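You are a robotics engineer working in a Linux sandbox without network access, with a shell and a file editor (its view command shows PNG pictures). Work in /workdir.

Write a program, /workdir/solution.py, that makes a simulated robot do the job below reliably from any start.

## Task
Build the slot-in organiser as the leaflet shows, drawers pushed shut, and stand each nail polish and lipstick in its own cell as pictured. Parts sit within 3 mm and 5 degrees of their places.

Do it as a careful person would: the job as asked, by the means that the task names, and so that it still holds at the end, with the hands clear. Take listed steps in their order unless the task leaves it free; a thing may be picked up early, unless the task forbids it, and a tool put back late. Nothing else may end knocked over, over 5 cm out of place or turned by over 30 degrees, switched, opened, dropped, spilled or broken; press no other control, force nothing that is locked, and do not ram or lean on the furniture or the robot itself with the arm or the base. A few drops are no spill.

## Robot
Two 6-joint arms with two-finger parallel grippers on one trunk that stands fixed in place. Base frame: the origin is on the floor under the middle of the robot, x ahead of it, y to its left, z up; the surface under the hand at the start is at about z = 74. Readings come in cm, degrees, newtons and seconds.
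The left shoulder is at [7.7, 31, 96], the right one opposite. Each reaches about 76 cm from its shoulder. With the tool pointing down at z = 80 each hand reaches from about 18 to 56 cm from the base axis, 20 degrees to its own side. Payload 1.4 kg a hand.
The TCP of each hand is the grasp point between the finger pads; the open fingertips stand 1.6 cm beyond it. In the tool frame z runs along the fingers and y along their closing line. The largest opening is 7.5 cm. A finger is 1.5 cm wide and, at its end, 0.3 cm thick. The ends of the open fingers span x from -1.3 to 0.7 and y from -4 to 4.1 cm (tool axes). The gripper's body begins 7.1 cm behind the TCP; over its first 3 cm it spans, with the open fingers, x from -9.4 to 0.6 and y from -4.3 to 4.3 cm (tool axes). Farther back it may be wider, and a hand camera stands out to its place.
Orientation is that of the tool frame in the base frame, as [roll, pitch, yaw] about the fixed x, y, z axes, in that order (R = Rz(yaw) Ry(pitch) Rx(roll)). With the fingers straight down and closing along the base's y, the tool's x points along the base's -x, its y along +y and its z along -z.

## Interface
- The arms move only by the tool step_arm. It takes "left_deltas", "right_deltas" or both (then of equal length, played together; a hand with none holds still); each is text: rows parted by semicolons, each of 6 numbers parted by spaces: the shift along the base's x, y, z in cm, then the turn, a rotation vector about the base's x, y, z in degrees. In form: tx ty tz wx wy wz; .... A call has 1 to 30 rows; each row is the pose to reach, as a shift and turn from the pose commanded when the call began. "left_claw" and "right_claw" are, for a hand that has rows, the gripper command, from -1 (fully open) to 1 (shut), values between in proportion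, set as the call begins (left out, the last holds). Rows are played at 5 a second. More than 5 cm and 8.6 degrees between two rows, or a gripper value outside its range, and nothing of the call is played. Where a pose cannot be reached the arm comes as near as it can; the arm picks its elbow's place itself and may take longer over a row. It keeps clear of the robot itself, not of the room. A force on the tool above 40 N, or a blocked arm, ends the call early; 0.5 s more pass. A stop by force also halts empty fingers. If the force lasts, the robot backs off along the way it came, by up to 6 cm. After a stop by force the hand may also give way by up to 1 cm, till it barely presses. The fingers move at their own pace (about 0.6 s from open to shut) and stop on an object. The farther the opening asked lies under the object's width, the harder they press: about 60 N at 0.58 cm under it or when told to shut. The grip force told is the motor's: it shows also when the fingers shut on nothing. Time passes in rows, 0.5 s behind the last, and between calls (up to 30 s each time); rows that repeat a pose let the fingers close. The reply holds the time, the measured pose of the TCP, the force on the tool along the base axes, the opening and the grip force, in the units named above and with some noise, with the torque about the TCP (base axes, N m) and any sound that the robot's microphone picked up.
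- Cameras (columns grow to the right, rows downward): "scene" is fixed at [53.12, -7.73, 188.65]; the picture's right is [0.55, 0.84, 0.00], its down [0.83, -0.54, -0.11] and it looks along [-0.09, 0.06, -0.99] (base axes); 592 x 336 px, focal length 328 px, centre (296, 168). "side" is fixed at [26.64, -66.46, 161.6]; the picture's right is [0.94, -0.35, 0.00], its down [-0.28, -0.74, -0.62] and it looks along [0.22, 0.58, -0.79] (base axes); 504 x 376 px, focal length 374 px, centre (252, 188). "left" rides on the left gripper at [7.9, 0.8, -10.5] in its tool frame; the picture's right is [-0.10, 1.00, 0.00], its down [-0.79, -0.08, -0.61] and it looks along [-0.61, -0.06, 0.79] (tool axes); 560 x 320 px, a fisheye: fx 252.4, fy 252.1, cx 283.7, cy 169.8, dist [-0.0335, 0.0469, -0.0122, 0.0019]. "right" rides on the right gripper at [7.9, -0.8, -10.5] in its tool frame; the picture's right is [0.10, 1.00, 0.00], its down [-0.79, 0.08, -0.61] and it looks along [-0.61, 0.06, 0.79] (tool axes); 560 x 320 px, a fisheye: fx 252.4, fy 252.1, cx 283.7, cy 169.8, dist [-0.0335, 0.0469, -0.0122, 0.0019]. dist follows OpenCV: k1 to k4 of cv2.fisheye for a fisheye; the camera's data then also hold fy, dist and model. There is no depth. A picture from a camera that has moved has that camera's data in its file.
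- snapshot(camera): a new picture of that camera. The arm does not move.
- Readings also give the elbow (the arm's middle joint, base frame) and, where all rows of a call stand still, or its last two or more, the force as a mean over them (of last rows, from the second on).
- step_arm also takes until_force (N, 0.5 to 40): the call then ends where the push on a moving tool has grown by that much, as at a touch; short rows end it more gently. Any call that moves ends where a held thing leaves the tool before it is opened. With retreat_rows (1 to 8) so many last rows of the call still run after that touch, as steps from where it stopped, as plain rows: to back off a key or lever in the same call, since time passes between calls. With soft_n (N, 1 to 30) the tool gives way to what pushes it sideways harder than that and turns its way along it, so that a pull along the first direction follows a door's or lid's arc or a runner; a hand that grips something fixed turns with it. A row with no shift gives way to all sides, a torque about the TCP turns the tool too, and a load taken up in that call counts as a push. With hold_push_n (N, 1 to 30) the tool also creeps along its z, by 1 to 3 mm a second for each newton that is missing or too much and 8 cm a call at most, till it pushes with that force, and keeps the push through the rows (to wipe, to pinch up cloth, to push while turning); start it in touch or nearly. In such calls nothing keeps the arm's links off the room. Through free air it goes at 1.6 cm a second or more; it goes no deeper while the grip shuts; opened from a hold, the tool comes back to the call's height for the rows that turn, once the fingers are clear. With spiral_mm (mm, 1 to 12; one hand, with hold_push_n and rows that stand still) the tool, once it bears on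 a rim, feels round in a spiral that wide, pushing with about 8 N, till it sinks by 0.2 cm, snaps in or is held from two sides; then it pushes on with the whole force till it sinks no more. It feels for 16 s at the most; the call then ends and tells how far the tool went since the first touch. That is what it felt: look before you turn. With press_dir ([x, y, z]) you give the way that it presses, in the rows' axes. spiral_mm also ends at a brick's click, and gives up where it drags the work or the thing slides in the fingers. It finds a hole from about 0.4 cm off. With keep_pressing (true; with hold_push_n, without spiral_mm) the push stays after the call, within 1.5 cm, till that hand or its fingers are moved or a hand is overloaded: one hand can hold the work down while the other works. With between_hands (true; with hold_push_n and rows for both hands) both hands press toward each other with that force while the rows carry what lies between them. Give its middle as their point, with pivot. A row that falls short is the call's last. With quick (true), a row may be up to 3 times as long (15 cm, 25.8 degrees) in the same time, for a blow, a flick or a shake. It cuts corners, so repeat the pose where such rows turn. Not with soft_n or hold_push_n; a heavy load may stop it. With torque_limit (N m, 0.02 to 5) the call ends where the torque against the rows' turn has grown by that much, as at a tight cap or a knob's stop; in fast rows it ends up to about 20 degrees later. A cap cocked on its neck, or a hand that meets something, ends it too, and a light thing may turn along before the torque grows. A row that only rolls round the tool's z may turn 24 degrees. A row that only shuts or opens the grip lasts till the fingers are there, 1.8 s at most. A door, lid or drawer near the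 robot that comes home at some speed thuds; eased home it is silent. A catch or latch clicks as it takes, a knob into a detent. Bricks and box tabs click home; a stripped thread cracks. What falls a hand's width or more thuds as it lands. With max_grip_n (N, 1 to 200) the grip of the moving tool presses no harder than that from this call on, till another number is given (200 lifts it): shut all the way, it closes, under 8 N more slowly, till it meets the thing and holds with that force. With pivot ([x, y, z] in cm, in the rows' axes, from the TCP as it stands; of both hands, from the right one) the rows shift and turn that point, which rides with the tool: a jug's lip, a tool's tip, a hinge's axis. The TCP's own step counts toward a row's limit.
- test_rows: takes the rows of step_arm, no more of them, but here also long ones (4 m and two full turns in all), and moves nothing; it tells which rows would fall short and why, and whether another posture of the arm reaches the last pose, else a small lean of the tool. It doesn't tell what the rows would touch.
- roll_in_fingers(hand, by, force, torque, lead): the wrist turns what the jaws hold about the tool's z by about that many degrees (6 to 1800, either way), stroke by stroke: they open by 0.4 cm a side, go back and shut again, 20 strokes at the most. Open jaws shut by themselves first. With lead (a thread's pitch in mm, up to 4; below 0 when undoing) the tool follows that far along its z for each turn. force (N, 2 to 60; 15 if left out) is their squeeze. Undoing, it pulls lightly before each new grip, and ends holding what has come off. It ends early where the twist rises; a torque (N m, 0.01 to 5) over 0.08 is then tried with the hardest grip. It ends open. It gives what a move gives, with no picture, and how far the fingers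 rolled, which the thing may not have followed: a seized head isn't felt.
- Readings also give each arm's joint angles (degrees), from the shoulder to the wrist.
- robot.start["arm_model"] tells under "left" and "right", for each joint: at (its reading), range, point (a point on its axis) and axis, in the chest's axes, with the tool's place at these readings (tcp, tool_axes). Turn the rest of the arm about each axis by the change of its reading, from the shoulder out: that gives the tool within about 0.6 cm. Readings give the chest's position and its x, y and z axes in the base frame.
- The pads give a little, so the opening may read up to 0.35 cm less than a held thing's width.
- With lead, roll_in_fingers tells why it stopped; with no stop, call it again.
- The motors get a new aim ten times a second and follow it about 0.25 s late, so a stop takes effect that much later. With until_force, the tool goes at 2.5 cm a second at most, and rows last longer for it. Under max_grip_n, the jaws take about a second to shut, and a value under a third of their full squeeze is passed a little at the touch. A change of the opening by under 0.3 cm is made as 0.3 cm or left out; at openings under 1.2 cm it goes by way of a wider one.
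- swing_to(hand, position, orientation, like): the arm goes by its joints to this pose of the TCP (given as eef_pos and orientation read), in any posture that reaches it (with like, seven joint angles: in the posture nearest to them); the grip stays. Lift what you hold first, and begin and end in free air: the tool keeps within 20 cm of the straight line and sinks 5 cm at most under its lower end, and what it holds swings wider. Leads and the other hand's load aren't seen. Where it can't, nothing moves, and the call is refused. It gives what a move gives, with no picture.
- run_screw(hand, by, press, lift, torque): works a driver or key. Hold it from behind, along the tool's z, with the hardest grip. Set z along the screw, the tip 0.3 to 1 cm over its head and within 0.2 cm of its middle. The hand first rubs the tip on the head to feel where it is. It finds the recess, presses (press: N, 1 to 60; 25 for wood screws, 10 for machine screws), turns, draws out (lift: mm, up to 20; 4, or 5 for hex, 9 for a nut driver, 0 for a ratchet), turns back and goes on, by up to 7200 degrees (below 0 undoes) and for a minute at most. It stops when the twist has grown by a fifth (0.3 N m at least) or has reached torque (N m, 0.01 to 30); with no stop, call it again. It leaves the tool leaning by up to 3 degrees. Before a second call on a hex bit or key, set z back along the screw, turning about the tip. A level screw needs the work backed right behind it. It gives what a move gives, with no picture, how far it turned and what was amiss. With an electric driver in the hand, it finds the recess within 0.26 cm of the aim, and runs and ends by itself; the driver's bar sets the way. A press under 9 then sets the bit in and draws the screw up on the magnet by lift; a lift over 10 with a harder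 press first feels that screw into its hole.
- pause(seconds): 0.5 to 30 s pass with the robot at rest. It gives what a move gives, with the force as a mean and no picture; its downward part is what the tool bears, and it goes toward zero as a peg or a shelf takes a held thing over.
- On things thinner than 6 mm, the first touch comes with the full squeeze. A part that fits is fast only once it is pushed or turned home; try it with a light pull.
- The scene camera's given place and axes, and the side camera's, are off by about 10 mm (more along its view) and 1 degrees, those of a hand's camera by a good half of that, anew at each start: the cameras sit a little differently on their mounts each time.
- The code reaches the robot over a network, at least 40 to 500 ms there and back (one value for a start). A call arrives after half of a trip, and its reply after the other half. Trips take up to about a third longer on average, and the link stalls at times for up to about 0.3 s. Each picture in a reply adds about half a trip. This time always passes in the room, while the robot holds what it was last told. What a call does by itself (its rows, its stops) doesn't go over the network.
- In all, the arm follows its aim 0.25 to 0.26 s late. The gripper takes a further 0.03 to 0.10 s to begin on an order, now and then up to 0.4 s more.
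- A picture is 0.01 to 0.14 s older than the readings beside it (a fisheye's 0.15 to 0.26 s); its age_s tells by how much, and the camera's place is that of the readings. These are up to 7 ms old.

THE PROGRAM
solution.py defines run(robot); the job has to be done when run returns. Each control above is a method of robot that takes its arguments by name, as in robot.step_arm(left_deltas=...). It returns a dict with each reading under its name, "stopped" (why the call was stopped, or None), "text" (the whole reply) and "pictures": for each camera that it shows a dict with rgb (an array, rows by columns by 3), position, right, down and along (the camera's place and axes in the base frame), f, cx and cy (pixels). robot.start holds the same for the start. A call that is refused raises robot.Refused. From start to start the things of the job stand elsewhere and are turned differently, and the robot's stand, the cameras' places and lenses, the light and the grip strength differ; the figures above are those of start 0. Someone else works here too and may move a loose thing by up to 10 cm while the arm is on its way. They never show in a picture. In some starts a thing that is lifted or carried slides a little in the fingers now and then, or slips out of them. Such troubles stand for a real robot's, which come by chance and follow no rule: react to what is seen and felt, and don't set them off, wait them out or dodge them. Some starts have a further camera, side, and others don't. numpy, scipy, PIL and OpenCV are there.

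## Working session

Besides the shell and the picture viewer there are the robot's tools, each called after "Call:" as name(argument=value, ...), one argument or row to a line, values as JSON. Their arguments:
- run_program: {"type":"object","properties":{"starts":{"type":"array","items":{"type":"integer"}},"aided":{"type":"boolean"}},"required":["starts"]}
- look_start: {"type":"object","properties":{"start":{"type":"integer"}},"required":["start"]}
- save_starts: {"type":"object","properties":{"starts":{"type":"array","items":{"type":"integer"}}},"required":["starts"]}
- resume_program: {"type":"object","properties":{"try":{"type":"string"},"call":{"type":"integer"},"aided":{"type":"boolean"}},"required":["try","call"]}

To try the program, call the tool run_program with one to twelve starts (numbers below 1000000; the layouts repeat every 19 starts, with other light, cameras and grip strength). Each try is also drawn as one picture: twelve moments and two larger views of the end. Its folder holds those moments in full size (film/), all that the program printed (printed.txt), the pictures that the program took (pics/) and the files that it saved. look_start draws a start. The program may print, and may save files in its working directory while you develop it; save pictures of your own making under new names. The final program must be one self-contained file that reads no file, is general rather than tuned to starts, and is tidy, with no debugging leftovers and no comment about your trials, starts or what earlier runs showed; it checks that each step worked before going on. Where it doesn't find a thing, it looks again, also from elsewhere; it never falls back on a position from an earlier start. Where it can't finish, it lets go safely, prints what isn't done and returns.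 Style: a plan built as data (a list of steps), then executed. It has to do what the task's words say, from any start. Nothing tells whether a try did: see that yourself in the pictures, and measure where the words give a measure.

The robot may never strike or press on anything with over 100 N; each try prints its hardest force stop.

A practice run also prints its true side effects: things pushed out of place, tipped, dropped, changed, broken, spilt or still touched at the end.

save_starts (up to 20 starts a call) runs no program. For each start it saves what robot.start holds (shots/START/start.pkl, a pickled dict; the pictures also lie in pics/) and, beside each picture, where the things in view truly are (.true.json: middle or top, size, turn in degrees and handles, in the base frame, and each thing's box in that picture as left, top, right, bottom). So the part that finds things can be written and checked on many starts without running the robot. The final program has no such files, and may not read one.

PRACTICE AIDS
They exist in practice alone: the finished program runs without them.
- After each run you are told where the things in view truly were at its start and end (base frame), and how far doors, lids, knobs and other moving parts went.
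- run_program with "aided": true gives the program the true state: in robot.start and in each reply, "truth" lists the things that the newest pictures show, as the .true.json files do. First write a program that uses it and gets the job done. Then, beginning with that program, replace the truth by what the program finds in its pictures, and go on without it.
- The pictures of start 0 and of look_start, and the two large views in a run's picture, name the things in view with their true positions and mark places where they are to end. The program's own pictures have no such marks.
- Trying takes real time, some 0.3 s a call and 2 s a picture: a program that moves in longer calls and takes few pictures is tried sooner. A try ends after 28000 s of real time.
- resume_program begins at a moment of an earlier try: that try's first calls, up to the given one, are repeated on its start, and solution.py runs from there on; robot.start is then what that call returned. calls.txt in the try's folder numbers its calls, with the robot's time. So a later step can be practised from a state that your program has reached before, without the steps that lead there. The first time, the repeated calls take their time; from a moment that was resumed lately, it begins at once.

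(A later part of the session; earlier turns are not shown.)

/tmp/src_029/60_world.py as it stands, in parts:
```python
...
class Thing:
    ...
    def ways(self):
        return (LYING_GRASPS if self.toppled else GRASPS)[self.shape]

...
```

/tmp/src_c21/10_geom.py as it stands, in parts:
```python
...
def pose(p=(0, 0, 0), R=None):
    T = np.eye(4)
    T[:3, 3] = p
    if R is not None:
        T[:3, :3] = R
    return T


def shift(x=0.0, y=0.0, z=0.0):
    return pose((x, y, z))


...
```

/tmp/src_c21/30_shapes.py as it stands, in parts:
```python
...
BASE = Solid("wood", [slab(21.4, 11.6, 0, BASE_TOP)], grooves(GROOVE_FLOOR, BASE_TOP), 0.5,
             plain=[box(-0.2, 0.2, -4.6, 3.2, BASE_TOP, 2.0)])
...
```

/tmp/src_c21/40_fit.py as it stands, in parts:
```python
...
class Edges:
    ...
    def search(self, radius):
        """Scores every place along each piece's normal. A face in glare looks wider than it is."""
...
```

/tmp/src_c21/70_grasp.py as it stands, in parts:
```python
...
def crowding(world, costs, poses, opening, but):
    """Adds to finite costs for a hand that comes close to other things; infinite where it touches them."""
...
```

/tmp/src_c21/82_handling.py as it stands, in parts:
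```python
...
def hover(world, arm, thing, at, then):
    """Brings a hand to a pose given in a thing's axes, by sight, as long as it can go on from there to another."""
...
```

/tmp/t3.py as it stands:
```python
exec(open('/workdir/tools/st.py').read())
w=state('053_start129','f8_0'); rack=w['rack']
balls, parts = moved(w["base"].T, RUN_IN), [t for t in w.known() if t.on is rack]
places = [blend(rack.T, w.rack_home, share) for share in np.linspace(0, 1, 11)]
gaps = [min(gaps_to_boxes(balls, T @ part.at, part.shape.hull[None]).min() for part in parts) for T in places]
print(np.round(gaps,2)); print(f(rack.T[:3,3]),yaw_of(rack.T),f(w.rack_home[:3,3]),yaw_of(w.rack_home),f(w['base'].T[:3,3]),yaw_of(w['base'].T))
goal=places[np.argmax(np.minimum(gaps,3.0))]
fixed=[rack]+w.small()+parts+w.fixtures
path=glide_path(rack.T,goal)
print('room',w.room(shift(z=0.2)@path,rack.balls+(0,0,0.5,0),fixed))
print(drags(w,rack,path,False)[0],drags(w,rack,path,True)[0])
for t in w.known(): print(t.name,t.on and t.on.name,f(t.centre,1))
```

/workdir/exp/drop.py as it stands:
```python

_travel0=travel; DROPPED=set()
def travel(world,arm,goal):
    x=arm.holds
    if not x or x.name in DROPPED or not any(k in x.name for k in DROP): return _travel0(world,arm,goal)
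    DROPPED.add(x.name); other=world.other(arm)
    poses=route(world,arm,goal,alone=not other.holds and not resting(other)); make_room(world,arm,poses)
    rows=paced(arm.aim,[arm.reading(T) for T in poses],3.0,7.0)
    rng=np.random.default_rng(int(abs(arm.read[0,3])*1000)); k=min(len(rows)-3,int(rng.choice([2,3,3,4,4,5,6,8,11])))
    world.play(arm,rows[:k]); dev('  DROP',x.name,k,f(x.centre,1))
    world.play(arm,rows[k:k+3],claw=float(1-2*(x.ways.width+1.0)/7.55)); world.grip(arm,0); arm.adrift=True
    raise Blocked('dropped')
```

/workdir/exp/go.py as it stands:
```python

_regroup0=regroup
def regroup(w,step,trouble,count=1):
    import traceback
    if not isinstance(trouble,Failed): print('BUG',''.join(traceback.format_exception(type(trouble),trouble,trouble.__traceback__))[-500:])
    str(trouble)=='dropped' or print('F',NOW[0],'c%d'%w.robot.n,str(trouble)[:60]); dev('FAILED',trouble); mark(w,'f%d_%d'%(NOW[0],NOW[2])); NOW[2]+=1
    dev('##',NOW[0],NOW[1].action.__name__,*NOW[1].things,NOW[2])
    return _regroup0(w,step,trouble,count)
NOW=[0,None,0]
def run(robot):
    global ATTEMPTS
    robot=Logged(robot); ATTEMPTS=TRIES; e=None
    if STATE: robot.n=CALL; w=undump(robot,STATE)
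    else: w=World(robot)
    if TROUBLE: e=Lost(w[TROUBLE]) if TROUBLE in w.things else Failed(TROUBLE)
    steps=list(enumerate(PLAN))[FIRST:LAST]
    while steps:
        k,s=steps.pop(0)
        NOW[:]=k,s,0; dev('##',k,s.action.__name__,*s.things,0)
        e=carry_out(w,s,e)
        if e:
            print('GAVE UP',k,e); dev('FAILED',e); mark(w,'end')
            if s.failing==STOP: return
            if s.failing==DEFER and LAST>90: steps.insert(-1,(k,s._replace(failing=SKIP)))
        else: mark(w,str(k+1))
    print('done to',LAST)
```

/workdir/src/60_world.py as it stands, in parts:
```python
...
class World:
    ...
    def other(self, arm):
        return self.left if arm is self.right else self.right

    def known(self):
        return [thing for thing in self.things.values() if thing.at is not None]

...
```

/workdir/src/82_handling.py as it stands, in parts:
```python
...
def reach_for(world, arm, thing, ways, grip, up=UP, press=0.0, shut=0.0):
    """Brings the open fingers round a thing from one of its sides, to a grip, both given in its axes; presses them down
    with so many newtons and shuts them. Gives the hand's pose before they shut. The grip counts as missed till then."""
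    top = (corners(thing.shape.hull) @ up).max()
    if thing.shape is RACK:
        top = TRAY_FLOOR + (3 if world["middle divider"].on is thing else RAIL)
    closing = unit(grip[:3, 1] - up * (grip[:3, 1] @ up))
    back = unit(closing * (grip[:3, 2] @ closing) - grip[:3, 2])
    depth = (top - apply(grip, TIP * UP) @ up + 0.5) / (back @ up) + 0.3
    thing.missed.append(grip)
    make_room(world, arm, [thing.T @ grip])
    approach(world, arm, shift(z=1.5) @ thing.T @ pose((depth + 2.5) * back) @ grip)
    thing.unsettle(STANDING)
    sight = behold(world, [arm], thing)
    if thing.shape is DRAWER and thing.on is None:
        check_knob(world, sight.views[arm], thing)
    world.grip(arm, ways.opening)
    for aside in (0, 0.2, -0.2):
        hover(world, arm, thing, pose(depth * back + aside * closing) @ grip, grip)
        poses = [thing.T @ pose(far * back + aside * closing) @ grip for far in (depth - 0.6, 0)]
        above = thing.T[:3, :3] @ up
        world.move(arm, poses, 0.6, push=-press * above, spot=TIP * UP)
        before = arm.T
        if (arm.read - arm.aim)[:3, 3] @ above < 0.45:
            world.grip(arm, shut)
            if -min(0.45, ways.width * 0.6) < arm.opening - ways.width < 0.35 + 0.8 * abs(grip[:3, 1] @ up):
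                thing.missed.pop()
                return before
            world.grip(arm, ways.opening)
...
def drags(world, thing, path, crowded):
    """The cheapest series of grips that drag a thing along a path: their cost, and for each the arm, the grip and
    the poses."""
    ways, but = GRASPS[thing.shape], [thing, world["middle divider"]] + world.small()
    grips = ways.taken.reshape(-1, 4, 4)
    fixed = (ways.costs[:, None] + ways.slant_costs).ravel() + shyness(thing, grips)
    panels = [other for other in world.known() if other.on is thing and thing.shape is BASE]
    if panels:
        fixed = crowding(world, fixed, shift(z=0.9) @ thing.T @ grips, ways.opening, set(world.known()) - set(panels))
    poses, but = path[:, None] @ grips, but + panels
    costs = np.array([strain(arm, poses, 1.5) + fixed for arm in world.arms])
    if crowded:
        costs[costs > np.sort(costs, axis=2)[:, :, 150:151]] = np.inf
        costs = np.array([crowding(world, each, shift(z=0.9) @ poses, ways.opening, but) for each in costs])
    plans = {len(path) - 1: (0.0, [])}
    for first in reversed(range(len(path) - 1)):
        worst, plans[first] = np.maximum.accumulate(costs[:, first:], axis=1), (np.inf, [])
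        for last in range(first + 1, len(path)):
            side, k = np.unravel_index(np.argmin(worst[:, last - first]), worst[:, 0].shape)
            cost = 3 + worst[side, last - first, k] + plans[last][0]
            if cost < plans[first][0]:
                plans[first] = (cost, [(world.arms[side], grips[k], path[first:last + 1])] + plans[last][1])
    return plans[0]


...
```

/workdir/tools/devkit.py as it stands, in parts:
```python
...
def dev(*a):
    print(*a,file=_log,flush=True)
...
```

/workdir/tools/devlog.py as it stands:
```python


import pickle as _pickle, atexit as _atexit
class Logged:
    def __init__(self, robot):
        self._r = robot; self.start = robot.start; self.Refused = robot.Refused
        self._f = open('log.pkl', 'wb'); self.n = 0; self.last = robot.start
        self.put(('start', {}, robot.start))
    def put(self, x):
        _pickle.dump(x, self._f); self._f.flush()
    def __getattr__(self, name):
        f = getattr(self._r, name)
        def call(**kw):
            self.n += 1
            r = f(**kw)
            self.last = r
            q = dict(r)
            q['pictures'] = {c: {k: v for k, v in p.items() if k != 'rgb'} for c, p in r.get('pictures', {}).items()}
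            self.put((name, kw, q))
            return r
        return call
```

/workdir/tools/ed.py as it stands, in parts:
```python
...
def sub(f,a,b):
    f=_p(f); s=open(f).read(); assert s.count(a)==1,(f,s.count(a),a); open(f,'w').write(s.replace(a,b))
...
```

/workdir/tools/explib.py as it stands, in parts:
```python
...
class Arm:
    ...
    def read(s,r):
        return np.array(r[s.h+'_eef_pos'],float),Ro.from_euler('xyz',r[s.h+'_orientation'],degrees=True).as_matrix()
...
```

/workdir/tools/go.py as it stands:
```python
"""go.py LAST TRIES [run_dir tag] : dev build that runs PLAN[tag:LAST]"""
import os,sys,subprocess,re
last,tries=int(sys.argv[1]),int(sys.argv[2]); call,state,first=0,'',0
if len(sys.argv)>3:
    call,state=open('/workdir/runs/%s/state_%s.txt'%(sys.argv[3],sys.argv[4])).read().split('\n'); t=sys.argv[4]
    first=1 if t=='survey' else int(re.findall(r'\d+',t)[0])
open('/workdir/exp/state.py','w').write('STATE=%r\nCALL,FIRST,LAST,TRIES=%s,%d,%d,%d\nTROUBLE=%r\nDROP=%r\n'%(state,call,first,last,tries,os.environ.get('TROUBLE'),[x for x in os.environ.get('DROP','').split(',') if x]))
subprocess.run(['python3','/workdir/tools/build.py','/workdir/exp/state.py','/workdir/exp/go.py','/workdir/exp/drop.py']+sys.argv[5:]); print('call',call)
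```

View /tmp/o.png

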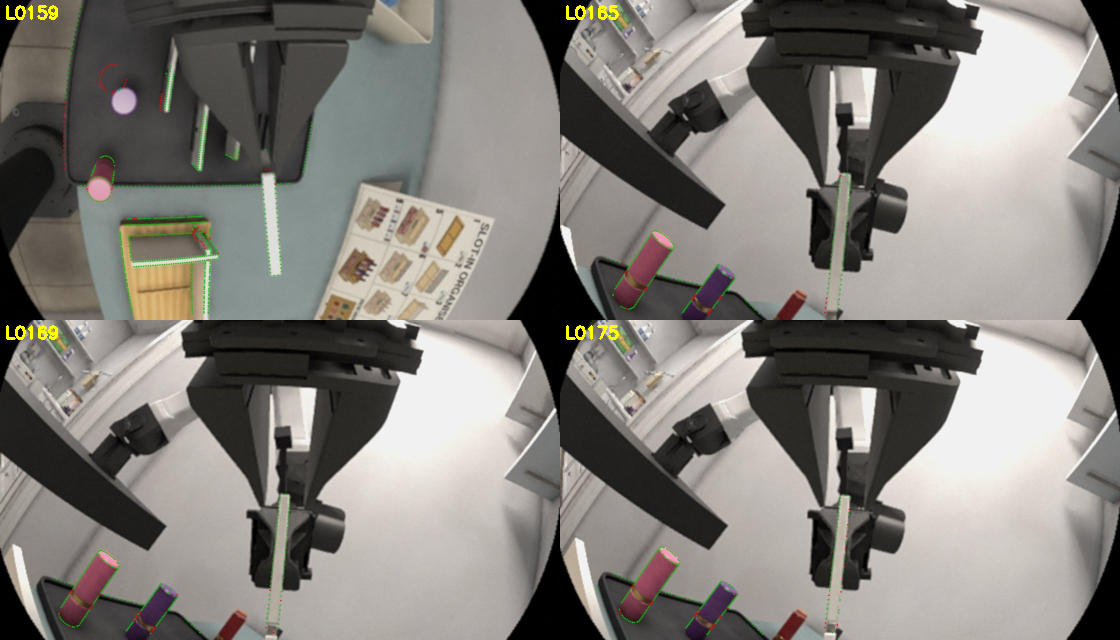

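```bash
cd /workdir && python3 - <<'E'
import glob,re
for D in sorted(glob.glob('runs/*/dev.txt')):
    L=open(D).read().split('\n')
    for i,l in enumerate(L):
        if 'HAND_OVER' in l:
            out=[];tot=[0,0,0];seize=''
            for m in L[i+1:i+45]:
                if m.startswith(('FAILED','##')) or 'HAND_OVER' in m or 'stroke' in m: out.append(m[:50]); break
                if 'SEIZE' in m:
                    if seize: break
                    seize=m.strip()[6:]
                g=re.search(r'grip\[(\S+) (\S+) (\S+)',m)
                if g and seize and not any('/' in o and float(o.split('/')[0][1:])>0.2 for o in out): tot=[a+float(b) for a,b in zip(tot,g.groups())]
                g=re.search(r'^    c\d+ t\d+ (\w) n4 .* (w[\d.]+/[3-6]\d)',m)
                if g and seize and g[1]==seize[0] and len(out)<3: out.append(g[2])
            print(D[5:-8],seize,['%.1f'%t for t in tot],out)
E
```

```text
033_start48 right ways 2 cost 25.0 [4.0 0.0 3.0] tool tilt 56 ['-0.3', '-0.2', '0.1'] ['w0.50/52', '  HAND_OVER']
033_start48 left ways 0 cost 3.2 [-2.5 0.0 4.0] tool tilt 69 ['0.0', '-0.1', '-0.1'] ['w0.51/52', '   stroke spot [0.72 -0.04 5.51] want [1.00 -0.30 ']
034_start50 right ways 0 cost 1.6 [-3.0 0.0 4.0] tool tilt 54 ['-0.2', '0.2', '0.0'] ['w0.55/58', 'w0.55/58', '   stroke spot [0.82 -0.01 -0.05] want [0.45 0.30 ']
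034_start51 right ways 0 cost 0.9 [0.0 0.0 4.0] tool tilt 57 ['0.1', '0.7', '-0.6'] ['FAILED the back panel is not where it was']
034_start51 right ways 0 cost 0.9 [0.0 0.0 4.0] tool tilt 69 ['-0.1', '0.1', '0.3'] ['w0.52/58', 'w0.52/58', '   stroke spot [-0.58 -0.17 0.56] want [-0.45 -0.3']
034_start53 right ways 2 cost 25.0 [-9.2 0.0 3.0] tool tilt 70 ['0.3', '-0.1', '0.1'] ['w0.53/58', '  HAND_OVER']
034_start53 left ways 2 cost 25.0 [-7.5 0.0 1.1] tool tilt 40 ['-0.4', '-0.0', '-0.3'] ['w0.51/58', '  HAND_OVER']
034_start53  ['0.0', '0.0', '0.0'] ['FAILED the back panel is not where it was']
034_start53 right ways 2 cost 25.0 [-9.2 0.0 3.0] tool tilt 68 ['-0.5', '0.1', '0.4'] ['w0.53/58', '  HAND_OVER']
034_start53 left ways 2 cost 25.0 [-7.5 0.0 1.1] tool tilt 41 ['0.1', '-0.0', '0.0'] ['w0.53/58', '  HAND_OVER']
034_start53 right ways 2 cost 25.0 [-9.2 0.0 3.0] tool tilt 68 ['-0.3', '0.2', '0.3'] ['w0.53/58', '  HAND_OVER']
034_start53 left ways 2 cost 25.0 [-7.5 0.0 1.1] tool tilt 40 ['0.1', '0.0', '-0.0'] ['w0.53/58', '  HAND_OVER']
034_start53 right ways 2 cost 25.0 [-9.2 0.0 3.0] tool tilt 69 ['-0.2', '0.2', '0.2'] ['w0.51/58', '  HAND_OVER']
034_start53 left ways 2 cost 25.0 [-7.5 0.0 1.1] tool tilt 41 ['-0.8', '-0.1', '-0.8'] ['w0.49/58', '  HAND_OVER']
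034_start53 right ways 2 cost 25.0 [-9.2 0.0 3.0] tool tilt 69 ['-0.9', '-0.1', '0.6'] ['w0.53/58', '  HAND_OVER']
034_start53 left ways 2 cost 25.0 [-7.5 0.0 1.1] tool tilt 42 ['0.1', '-0.1', '-0.0'] ['w0.53/58', '  HAND_OVER']
034_start53 right ways 2 cost 25.0 [-9.2 0.0 3.0] tool tilt 68 ['-0.3', '-0.1', '0.0'] ['w0.53/58', 'FAILED the back panel cannot be carried to its pla']
034_start53 left ways 2 cost 25.0 [-7.5 0.0 1.1] tool tilt 40 ['-0.2', '-0.0', '-0.3'] ['w0.51/58', '  HAND_OVER']
034_start53 right ways 2 cost 25.0 [-9.2 0.0 3.0] tool tilt 68 ['-0.6', '-0.1', '0.3'] ['w0.53/58', '  HAND_OVER']
034_start53 left ways 2 cost 25.0 [-7.5 0.0 1.1] tool tilt 41 ['0.1', '-0.0', '0.0'] ['w0.53/58', '  HAND_OVER']
034_start53 right ways 2 cost 25.0 [-9.2 0.0 3.0] tool tilt 69 ['-0.2', '-0.0', '0.0'] ['w0.53/58', '  HAND_OVER']
034_start53 left ways 2 cost 25.0 [-7.5 0.0 1.1] tool tilt 41 ['-0.7', '-0.1', '-0.7'] ['w0.49/58', '  HAND_OVER']
034_start53 right ways 2 cost 25.0 [-9.2 0.0 3.0] tool tilt 68 ['-0.9', '-0.1', '0.5'] ['w0.53/58', '  HAND_OVER']
034_start53 left ways 2 cost 25.0 [-7.5 0.0 1.1] tool tilt 41 ['-0.3', '0.0', '-0.3'] ['w0.51/58', '  HAND_OVER']
034_start53 right ways 2 cost 25.0 [-9.2 0.0 3.0] tool tilt 68 ['-0.4', '-0.0', '0.3'] ['w0.51/58', '  HAND_OVER']
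034_start53 left ways 2 cost 25.0 [-7.5 0.0 1.1] tool tilt 41 ['0.0', '-0.1', '-0.0'] ['w0.53/58', 'FAILED the back panel cannot be carried to its pla']
034_start53 right ways 2 cost 25.0 [-9.2 0.0 3.0] tool tilt 69 ['-0.4', '-0.0', '0.3'] ['w0.53/58', '  HAND_OVER']
034_start53 left ways 2 cost 25.0 [-7.5 0.0 1.1] tool tilt 40 ['-0.4', '-0.1', '-0.3'] ['w0.51/58', '  HAND_OVER']
034_start53 right ways 2 cost 25.0 [-9.2 0.0 3.0] tool tilt 69 ['-0.6', '-0.1', '0.5'] ['w0.53/58', '  HAND_OVER']
034_start53 left ways 2 cost 25.0 [-7.5 0.0 1.1] tool tilt 40 ['0.0', '-0.0', '0.0'] ['w0.53/58', '  HAND_OVER']
034_start53 right ways 2 cost 25.0 [-9.2 0.0 3.0] tool tilt 68 ['-0.2', '-0.1', '0.1'] ['w0.53/58', '  HAND_OVER']
034_start53 left ways 2 cost 25.0 [-7.5 0.0 1.1] tool tilt 40 ['-0.0', '0.0', '-0.1'] ['w0.53/57', '  HAND_OVER']
034_start53 right ways 2 cost 25.0 [-9.2 0.0 3.0] tool tilt 68 ['-0.3', '0.0', '0.1'] ['w0.53/58', '  HAND_OVER']
034_start53 left ways 2 cost 25.0 [-7.5 0.0 1.1] tool tilt 40 ['0.0', '-0.0', '0.0'] ['w0.53/58', '  HAND_OVER']
034_start53 right ways 2 cost 25.0 [-9.2 0.0 3.0] tool tilt 69 ['-0.3', '-0.0', '0.0'] ['w0.53/58', 'FAILED the back panel cannot be carried to its pla']
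034_start53 left ways 2 cost 25.0 [-7.5 0.0 1.1] tool tilt 41 ['-0.5', '0.0', '-0.5'] ['w0.51/58', '  HAND_OVER']
034_start53 right ways 2 cost 25.0 [-9.2 0.0 3.0] tool tilt 68 ['-0.8', '-0.1', '0.5'] ['w0.53/57', '  HAND_OVER']
034_start53 left ways 2 cost 25.0 [-7.5 0.0 1.1] tool tilt 41 ['-0.0', '-0.1', '0.0'] ['w0.53/58', '  HAND_OVER']
034_start53 right ways 2 cost 25.0 [-9.2 0.0 3.0] tool tilt 68 ['-0.2', '-0.0', '0.1'] ['w0.53/58', '  HAND_OVER']
034_start53 left ways 2 cost 25.0 [-7.5 0.0 1.1] tool tilt 40 ['-0.7', '-0.1', '-0.6'] ['w0.49/58', '  HAND_OVER']
034_start53 right ways 2 cost 25.0 [-9.2 0.0 3.0] tool tilt 68 ['-0.8', '-0.2', '0.5'] ['w0.53/59', '  HAND_OVER']
034_start53 left ways 2 cost 25.0 [-7.5 0.0 1.1] tool tilt 41 ['0.1', '-0.1', '-0.0'] ['w0.53/58', '  HAND_OVER']
034_start53 right ways 2 cost 25.0 [-9.2 0.0 3.0] tool tilt 68 ['-0.1', '-0.0', '0.1'] ['w0.53/58', '  HAND_OVER']
034_start53 left ways 2 cost 25.0 [-7.5 0.0 1.1] tool tilt 40 ['0.0', '-0.0', '-0.1'] ['w0.53/58', 'FAILED the back panel cannot be carried to its pla']
034_start53 right ways 2 cost 25.0 [-9.2 0.0 3.0] tool tilt 69 ['-0.2', '-0.1', '0.1'] ['w0.53/58', '  HAND_OVER']
034_start53 left ways 2 cost 25.0 [-7.5 0.0 1.1] tool tilt 41 ['-0.4', '-0.0', '-0.4'] ['w0.51/58', '  HAND_OVER']
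034_start53 right ways 2 cost 25.0 [-9.2 0.0 3.0] tool tilt 69 ['-0.6', '-0.1', '0.4'] ['w0.53/58', '  HAND_OVER']
034_start53 left ways 2 cost 25.0 [-7.5 0.0 1.1] tool tilt 41 ['-0.7', '-0.1', '-0.6'] ['w0.51/58', '  HAND_OVER']
034_start53 right ways 2 cost 25.0 [-9.2 0.0 3.0] tool tilt 68 ['-0.8', '-0.1', '0.6'] ['w0.53/58', '  HAND_OVER']
034_start53 left ways 2 cost 25.0 [-7.5 0.0 1.1] tool tilt 41 ['-0.0', '0.0', '0.0'] ['w0.53/58', '  HAND_OVER']
034_start53 right ways 2 cost 25.0 [-9.2 0.0 3.0] tool tilt 68 ['-0.2', '-0.0', '0.1'] ['w0.51/58', '  HAND_OVER']
034_start53 left ways 2 cost 25.0 [-7.5 0.0 1.1] tool tilt 41 ['0.1', '-0.0', '-0.0'] ['w0.53/58', '  HAND_OVER']
034_start53 right ways 2 cost 25.0 [-9.2 0.0 3.0] tool tilt 69 ['-0.2', '-0.1', '0.1'] ['w0.53/58', 'FAILED the back panel cannot be carried to its pla']
035_start57  ['0.0', '0.0', '0.0'] ['FAILED no free place for the left side']
035_start57  ['0.0', '0.0', '0.0'] ['FAILED no free place for the left side']
035_start57  ['0.0', '0.0', '0.0'] ['FAILED no free place for the left side']
035_start57  ['0.0', '0.0', '0.0'] ['FAILED no free place for the left side']
035_start57  ['0.0', '0.0', '0.0'] ['FAILED no free place for the left side']
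035_start58 right ways 0 cost 2.8 [-2.5 0.0 4.0] tool tilt 68 ['0.4', '0.1', '0.3'] ['w0.54/52', 'w0.50/52', '   stroke spot [0.81 -0.03 5.70] want [1.00 0.30 6']
035_start58 left ways 0 cost 6.1 [-2.5 0.0 4.0] tool tilt 41 ['0.2', '0.2', '-0.1'] ['w0.50/52', '   stroke spot [1.12 0.39 5.94] want [1.00 0.30 6.']
035_start58 right ways 0 cost 1.9 [-6.5 0.0 1.8] tool tilt 71 ['0.1', '0.9', '-0.5'] ['w0.32/52', 'w0.29/52', 'w0.29/52', '   stroke spot [0.64 0.03 2.85] want [0.75 0.00 2.']
035_start58 right ways 0 cost 1.9 [-2.1 0.0 1.9] tool tilt 68 ['0.1', '-0.1', '-0.4'] ['w0.32/52', 'w0.29/52', 'w0.29/52', '   stroke spot [-1.00 0.08 2.77] want [-0.90 0.20 ']
035_start58 right ways 0 cost 2.2 [-2.1 0.0 1.9] tool tilt 70 ['0.1', '-0.1', '-0.3'] ['w0.29/52', 'w0.29/52', 'w0.29/52', '   stroke spot [-1.00 0.04 2.70] want [-0.90 0.20 ']
035_start58  ['0.0', '0.0', '0.0'] ['FAILED no free place for the middle divider']
035_start58  ['0.0', '0.0', '0.0'] ['FAILED no free place for the middle divider']
035_start58  ['0.0', '0.0', '0.0'] ['FAILED no free place for the middle divider']
035_start58  ['0.0', '0.0', '0.0'] ['FAILED no free place for the middle divider']
035_start58  ['0.0', '0.0', '0.0'] ['FAILED no free place for the middle divider']
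035_start60 left ways 0 cost 2.5 [-6.0 0.0 4.0] tool tilt 40 ['-0.5', '-0.2', '0.3'] ['w0.53/55', '   stroke spot [0.35 -0.45 0.65] want [0.45 -0.30 ']
035_start60 right ways 0 cost 3.6 [-2.5 0.0 4.0] tool tilt 79 ['-0.1', '0.3', '0.5'] ['w0.53/55', '   stroke spot [0.92 0.20 5.95] want [1.00 0.30 6.']
035_start60 left ways 2 cost 0.0 [-4.0 0.0 3.0] tool tilt 70 ['0.4', '0.5', '-0.0'] ['w0.50/56', '  HAND_OVER']
035_start60 right ways 0 cost 5.0 [0.0 0.0 4.0] tool tilt 56 ['-0.1', '0.1', '-0.1'] ['w0.53/55', '   stroke spot [0.79 0.07 5.69] want [1.00 0.30 6.']
035_start60 right ways 0 cost 1.1 [-2.2 0.0 1.8] tool tilt 41 ['0.3', '0.1', '0.3'] ['w0.31/55', '   stroke spot [0.71 0.05 2.50] want [0.75 0.00 2.']
035_start60 right ways 2 cost 2.0 [3.2 0.0 1.1] tool tilt 91 ['0.3', '0.2', '-0.0'] ['FAILED the left divider is not where it was']
035_start60 right ways 2 cost 2.3 [3.2 0.0 1.1] tool tilt 82 ['-0.0', '0.3', '0.4'] ['w0.34/55', '  HAND_OVER']
035_start60 left ways 0 cost 2.9 [-2.1 0.0 1.9] tool tilt 71 ['0.8', '-2.2', '-0.1'] ['FAILED the left divider is not where it was']
035_start60 left ways 0 cost 2.9 [-2.1 0.0 1.9] tool tilt 70 ['-0.0', '-0.7', '0.1'] ['FAILED the left divider is not where it was']
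035_start60 left ways 0 cost 2.9 [-2.1 0.0 1.9] tool tilt 70 ['0.1', '-0.7', '0.1'] ['FAILED the left divider is not where it was']
036_start61 left ways 0 cost 3.1 [0.0 0.0 5.8] tool tilt 76 ['-0.0', '-0.1', '-0.1'] ['FAILED the yellow polish is not where it was']
036_start61 left ways 0 cost 2.9 [0.0 0.0 5.8] tool tilt 56 ['0.3', '0.3', '0.3'] ['w1.40/57', 'w1.40/57', '   stroke spot [-0.01 0.03 0.76] want [0.00 0.00 0']
036_start62  ['0.0', '0.0', '0.0'] ['FAILED the left side is not where it was']
036_start64 left ways 1 cost 4.9 [-0.3 0.0 1.8] tool tilt 71 ['0.6', '-0.1', '0.4'] ['w2.96/54', '  HAND_OVER']
036_start64 right ways 0 cost 1.0 [0.0 0.0 5.8] tool tilt 85 ['0.5', '0.3', '0.5'] ['w1.43/54', '   stroke spot [0.13 -0.00 0.67] want [0.00 0.00 0']
036_start64 left ways 0 cost 6.8 [0.0 0.0 5.8] tool tilt 71 ['-0.8', '-0.0', '0.0'] ['w1.41/54', '   stroke spot [-0.07 -0.03 0.74] want [0.00 0.00 ']
036_start64 right ways 1 cost 5.1 [-0.3 0.0 1.4] tool tilt 84 ['-0.1', '-0.4', '-0.3'] ['w2.14/54', '  HAND_OVER']
036_start64 left ways 0 cost 4.6 [0.0 0.0 5.2] tool tilt 80 ['0.1', '0.1', '-0.1'] ['w2.12/54', 'w2.12/54', 'w2.12/55', '   stroke spot [0.09 0.03 0.89] want [0.00 0.00 0.']
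036_start64 right ways 0 cost 1.5 [0.0 0.0 5.2] tool tilt 69 ['-0.1', '-0.6', '0.4'] ['w2.12/54', '   stroke spot [-0.11 -0.01 0.63] want [0.00 0.00 ']
036_start64 right ways 0 cost 2.8 [0.0 0.0 5.2] tool tilt 54 ['-0.3', '0.3', '0.2'] ['w2.10/54', '   stroke spot [-0.10 0.12 0.61] want [0.00 0.00 0']
036_start64 right ways 0 cost 4.2 [0.0 0.0 5.2] tool tilt 41 ['0.8', '0.2', '0.5'] ['w2.12/54', '   stroke spot [-0.02 0.09 0.75] want [0.00 0.00 0']
045_start81 right ways 1 cost 0.0 [-0.6 0.0 1.4] tool tilt 39 ['1.5', '-1.9', '-0.2'] ['w2.14/58', '  HAND_OVER']
045_start81 left ways 0 cost 2.4 [0.0 0.0 5.2] tool tilt 57 ['0.0', '0.1', '-0.6'] ['w2.11/58', 'w2.11/58', 'w2.11/58']
049_start101 right ways 0 cost 2.7 [0.0 0.0 5.2] tool tilt 70 ['-0.1', '-0.1', '-0.3'] ['w2.11/55', '   stroke spot [-0.06 0.02 0.58] want [0.00 0.00 0']
049_start103 left ways 0 cost 3.4 [0.0 0.0 5.8] tool tilt 68 ['-0.1', '-0.0', '-0.1'] ['w1.40/51', '   stroke spot [0.07 -0.07 0.67] want [0.00 0.00 0']
053_start135 right ways 0 cost 4.6 [0.0 0.0 5.2] tool tilt 71 ['0.2', '-0.0', '-0.4'] ['w2.14/55', '   stroke spot [-0.01 -0.07 0.40] want [0.00 0.00 ']
054_start131 right ways 2 cost 0.0 [-3.8 0.0 1.1] tool tilt 80 ['0.4', '0.1', '-0.7'] ['w0.00/44', 'w0.46/58', 'FAILED stopped in row 2 (right hand): the held thi']
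054_start131 right ways 0 cost 5.5 [-2.5 0.0 4.0] tool tilt 55 ['-0.1', '0.1', '-0.0'] ['w0.51/57', 'w0.50/57', 'w0.50/57', '   stroke spot [0.62 -0.02 5.63] want [1.00 0.30 6']
```

```bash
cd /workdir && grep -n "def crowding" -A16 src/70_grasp.py && cat > /tmp/e.py <<'E'
exec(open('/workdir/tools/ed.py').read())
sub('82_handling','''    panels = [other for other in world.known() if other.on is thing and thing.shape is BASE]
    if panels:
        fixed = crowding(world, fixed, shift(z=0.9) @ thing.T @ grips, ways.opening, set(world.known()) - set(panels))
    poses, but = path[:, None] @ grips, but + panels
''','''    riders = [other for other in world.known() if other.on is thing and other not in but]
    if riders:
        others = set(world.known() + world.fixtures) - set(riders)
        fixed = crowding(world, fixed, shift(z=0.9) @ thing.T @ grips, ways.opening, others)
    poses, but = path[:, None] @ grips, but + riders
''')
sub('82_handling','''    with so many newtons and shuts them. Gives the hand's pose before they shut. The grip counts as missed till then."""''',
'''    with so many newtons and shuts them. Gives the hand's pose before they shut. The grip counts as missed till then.
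    They go deeper round a flat part that the other hand offers, as its edge looks nearer than it is."""''')
sub('82_handling','''    for aside in (0, 0.2, -0.2):
        hover(world, arm, thing, pose(depth * back + aside * closing) @ grip, grip)
        poses = [thing.T @ pose(far * back + aside * closing) @ grip for far in (depth - 0.6, 0)]
''','''    for aside, deeper in zip((0, 0.2, -0.2), np.array([0.4, 0.9, 1.2]) * (thing.held and ways.width < 1)):
        hover(world, arm, thing, pose(depth * back + aside * closing) @ grip, grip)
        poses = [thing.T @ pose(far * back + aside * closing) @ grip for far in (depth - 0.6, -deeper)]
''')
E
python3 /tmp/e.py; python3 /tmp/t3.py | head -4; ls st | head -30
```

```text
120:def crowding(world, costs, poses, opening, but):
121-    """Adds to finite costs for a hand that comes close to other things; infinite where it touches them."""
122-    costs, finite = costs.copy(), np.isfinite(costs)
123-    if finite.any():
124-        balls = hand_balls(opening)
125-        fingers, bulk = (world.room(poses[finite], balls[(balls[:, 3] > 1.5) == big], but) for big in (False, True))
126-        gap = np.minimum(fingers, bulk)
127-        costs[finite] += np.where(gap > 0.1, 0.8 / np.maximum(gap, 0.1) + 5 * ramp(bulk, 1.8, 0), np.inf)
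128-    return costs
129-
130-
131-def cheapest(arm, ways, take, give):
132-    """The hold with the least sum of the costs of taking and giving."""
133-    total = take.min((0, 2)) + give.min(0) + ways.costs
134-    index = np.argmin(total)
135-    turned, slant = np.unravel_index(np.argmin(take[:, index]), take[:, index].shape)
136-    return Hold(total[index], arm, ways, index, ways.turns[turned], slant, ways.turns[np.argmin(give[:, index])])
[ 1.    0.9  -0.18 -0.33  0.58  1.54  2.57  3.51  4.57  5.5   6.52]
[32.36 10.90 74.03] -90.56104397650368 [46.63 10.61 74.00] -90.78550132233478 [40.24 -15.60 74.03] -135.47582164894538
room [0.7 0.7 0.7 0.7 0.7]
4.828747290705614 5.401271778741554
0
1
10
11
12
13
14
15
16
17
18
2
3
4
5
6
7
8
9
```

```bash
cd /workdir && (python3 tools/mock.py $(for i in 0 1 2 3 4 5 6 7 8 9; do echo st/$i/s.txt; done) > /tmp/m1.txt 2>&1 & python3 tools/mock.py $(for i in 10 11 12 13 14 15 16 17 18; do echo st/$i/s.txt; done) > /tmp/m2.txt 2>&1; wait); cat /tmp/m1.txt /tmp/m2.txt | cut -c1-200; python3 tools/go.py 99 9
```

```text
0 calls 297 pics 199 t 975 cpu 31 1:site(40,0|-90) pull 7.5 | 3:l:redlip l:rac
1 calls 300 pics 197 t 1008 cpu 32 1:site(40,-8|-105) pull 0.0 | 2:l:purlip r:bas r:yelpol
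2 calls 309 pics 203 t 1016 cpu 30 1:site(44,2|-90) pull 12.0 | 3:l:redlip l:oralip l:rac
3 calls 280 pics 189 t 950 cpu 30 1:site(40,-6|-105) pull 0.0
4 calls 310 pics 203 t 1036 cpu 33 1:site(42,0|-90) pull 13.5 | 2:r:secdra r:bas | 3:l:oralip l:rac
5 calls 305 pics 202 t 1022 cpu 35 1:site(40,0|-90) pull 7.5 | 2:r:bas r:bas | 9:r:firdra r:firdra
6 calls 333 pics 214 t 1091 cpu 41 1:site(42,0|-90) pull 13.5 | 2:r:secdra r:bas l:pinlip r:bas r:oralip | 3:l:redlip l:rac
7 calls 312 pics 203 t 1049 cpu 29 1:site(48,-12|-135) pull 15.0 | 2:r:yelpol r:bas | 3:r:oralip l:rac
8 calls 290 pics 193 t 959 cpu 31 1:site(39,-6|-105) pull 0.0 | 2:r:bas r:oralip
9 calls 317 pics 207 t 1049 cpu 33 1:site(40,4|-90) pull 7.5 | 2:l:secdra r:bas | 3:l:pinlip l:purlip l:rac
10 calls 307 pics 203 t 1025 cpu 33 1:site(42,4|-90) pull 12.0 | 7:r:firdra r:secdra r:dec
11 calls 339 pics 215 t 1107 cpu 36 1:site(40,-16|-135) pull 15.0 | 2:r:firdra r:bas r:pinlip r:purlip | 3:r:oralip l:rac | 9:r:firdra r:firdra
12 calls 318 pics 207 t 1053 cpu 34 1:site(44,2|-90) pull 13.5 | 2:r:secdra r:bas | 3:l:pinlip l:rac | 17:l:purlip l:rac
13 calls 349 pics 219 t 1156 cpu 35 1:site(48,-12|-135) pull 15.0 | 2:r:yelpol r:blupol r:bas r:pinlip r:purlip | 3:l:oralip l:rac | 7:r:secdra r:dec
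14 calls 318 pics 207 t 1045 cpu 35 1:site(39,-4|-90) pull 9.0 | 3:l:redlip l:pinlip l:rac | 9:r:firdra r:firdra
15 calls 341 pics 215 t 1144 cpu 38 1:site(40,-16|-135) pull 15.0 | 2:r:secdra r:bas r:pinlip | 3:l:purlip r:oralip l:rac | 9:r:firdra r:firdra
16 calls 327 pics 211 t 1068 cpu 37 1:site(40,-4|-90) pull 7.5 | 2:r:yelpol l:purlip r:bas | 3:l:redlip r:oralip l:rac
17 calls 309 pics 203 t 1025 cpu 34 1:site(40,2|-90) pull 7.5 | 2:l:yelpol r:bas | 3:l:oralip l:rac
18 calls 316 pics 206 t 1057 cpu 36 1:site(42,-2|-90) pull 15.0 | 2:r:bas r:bas | 3:l:redlip l:oralip l:rac
3579 lines
call 0
```

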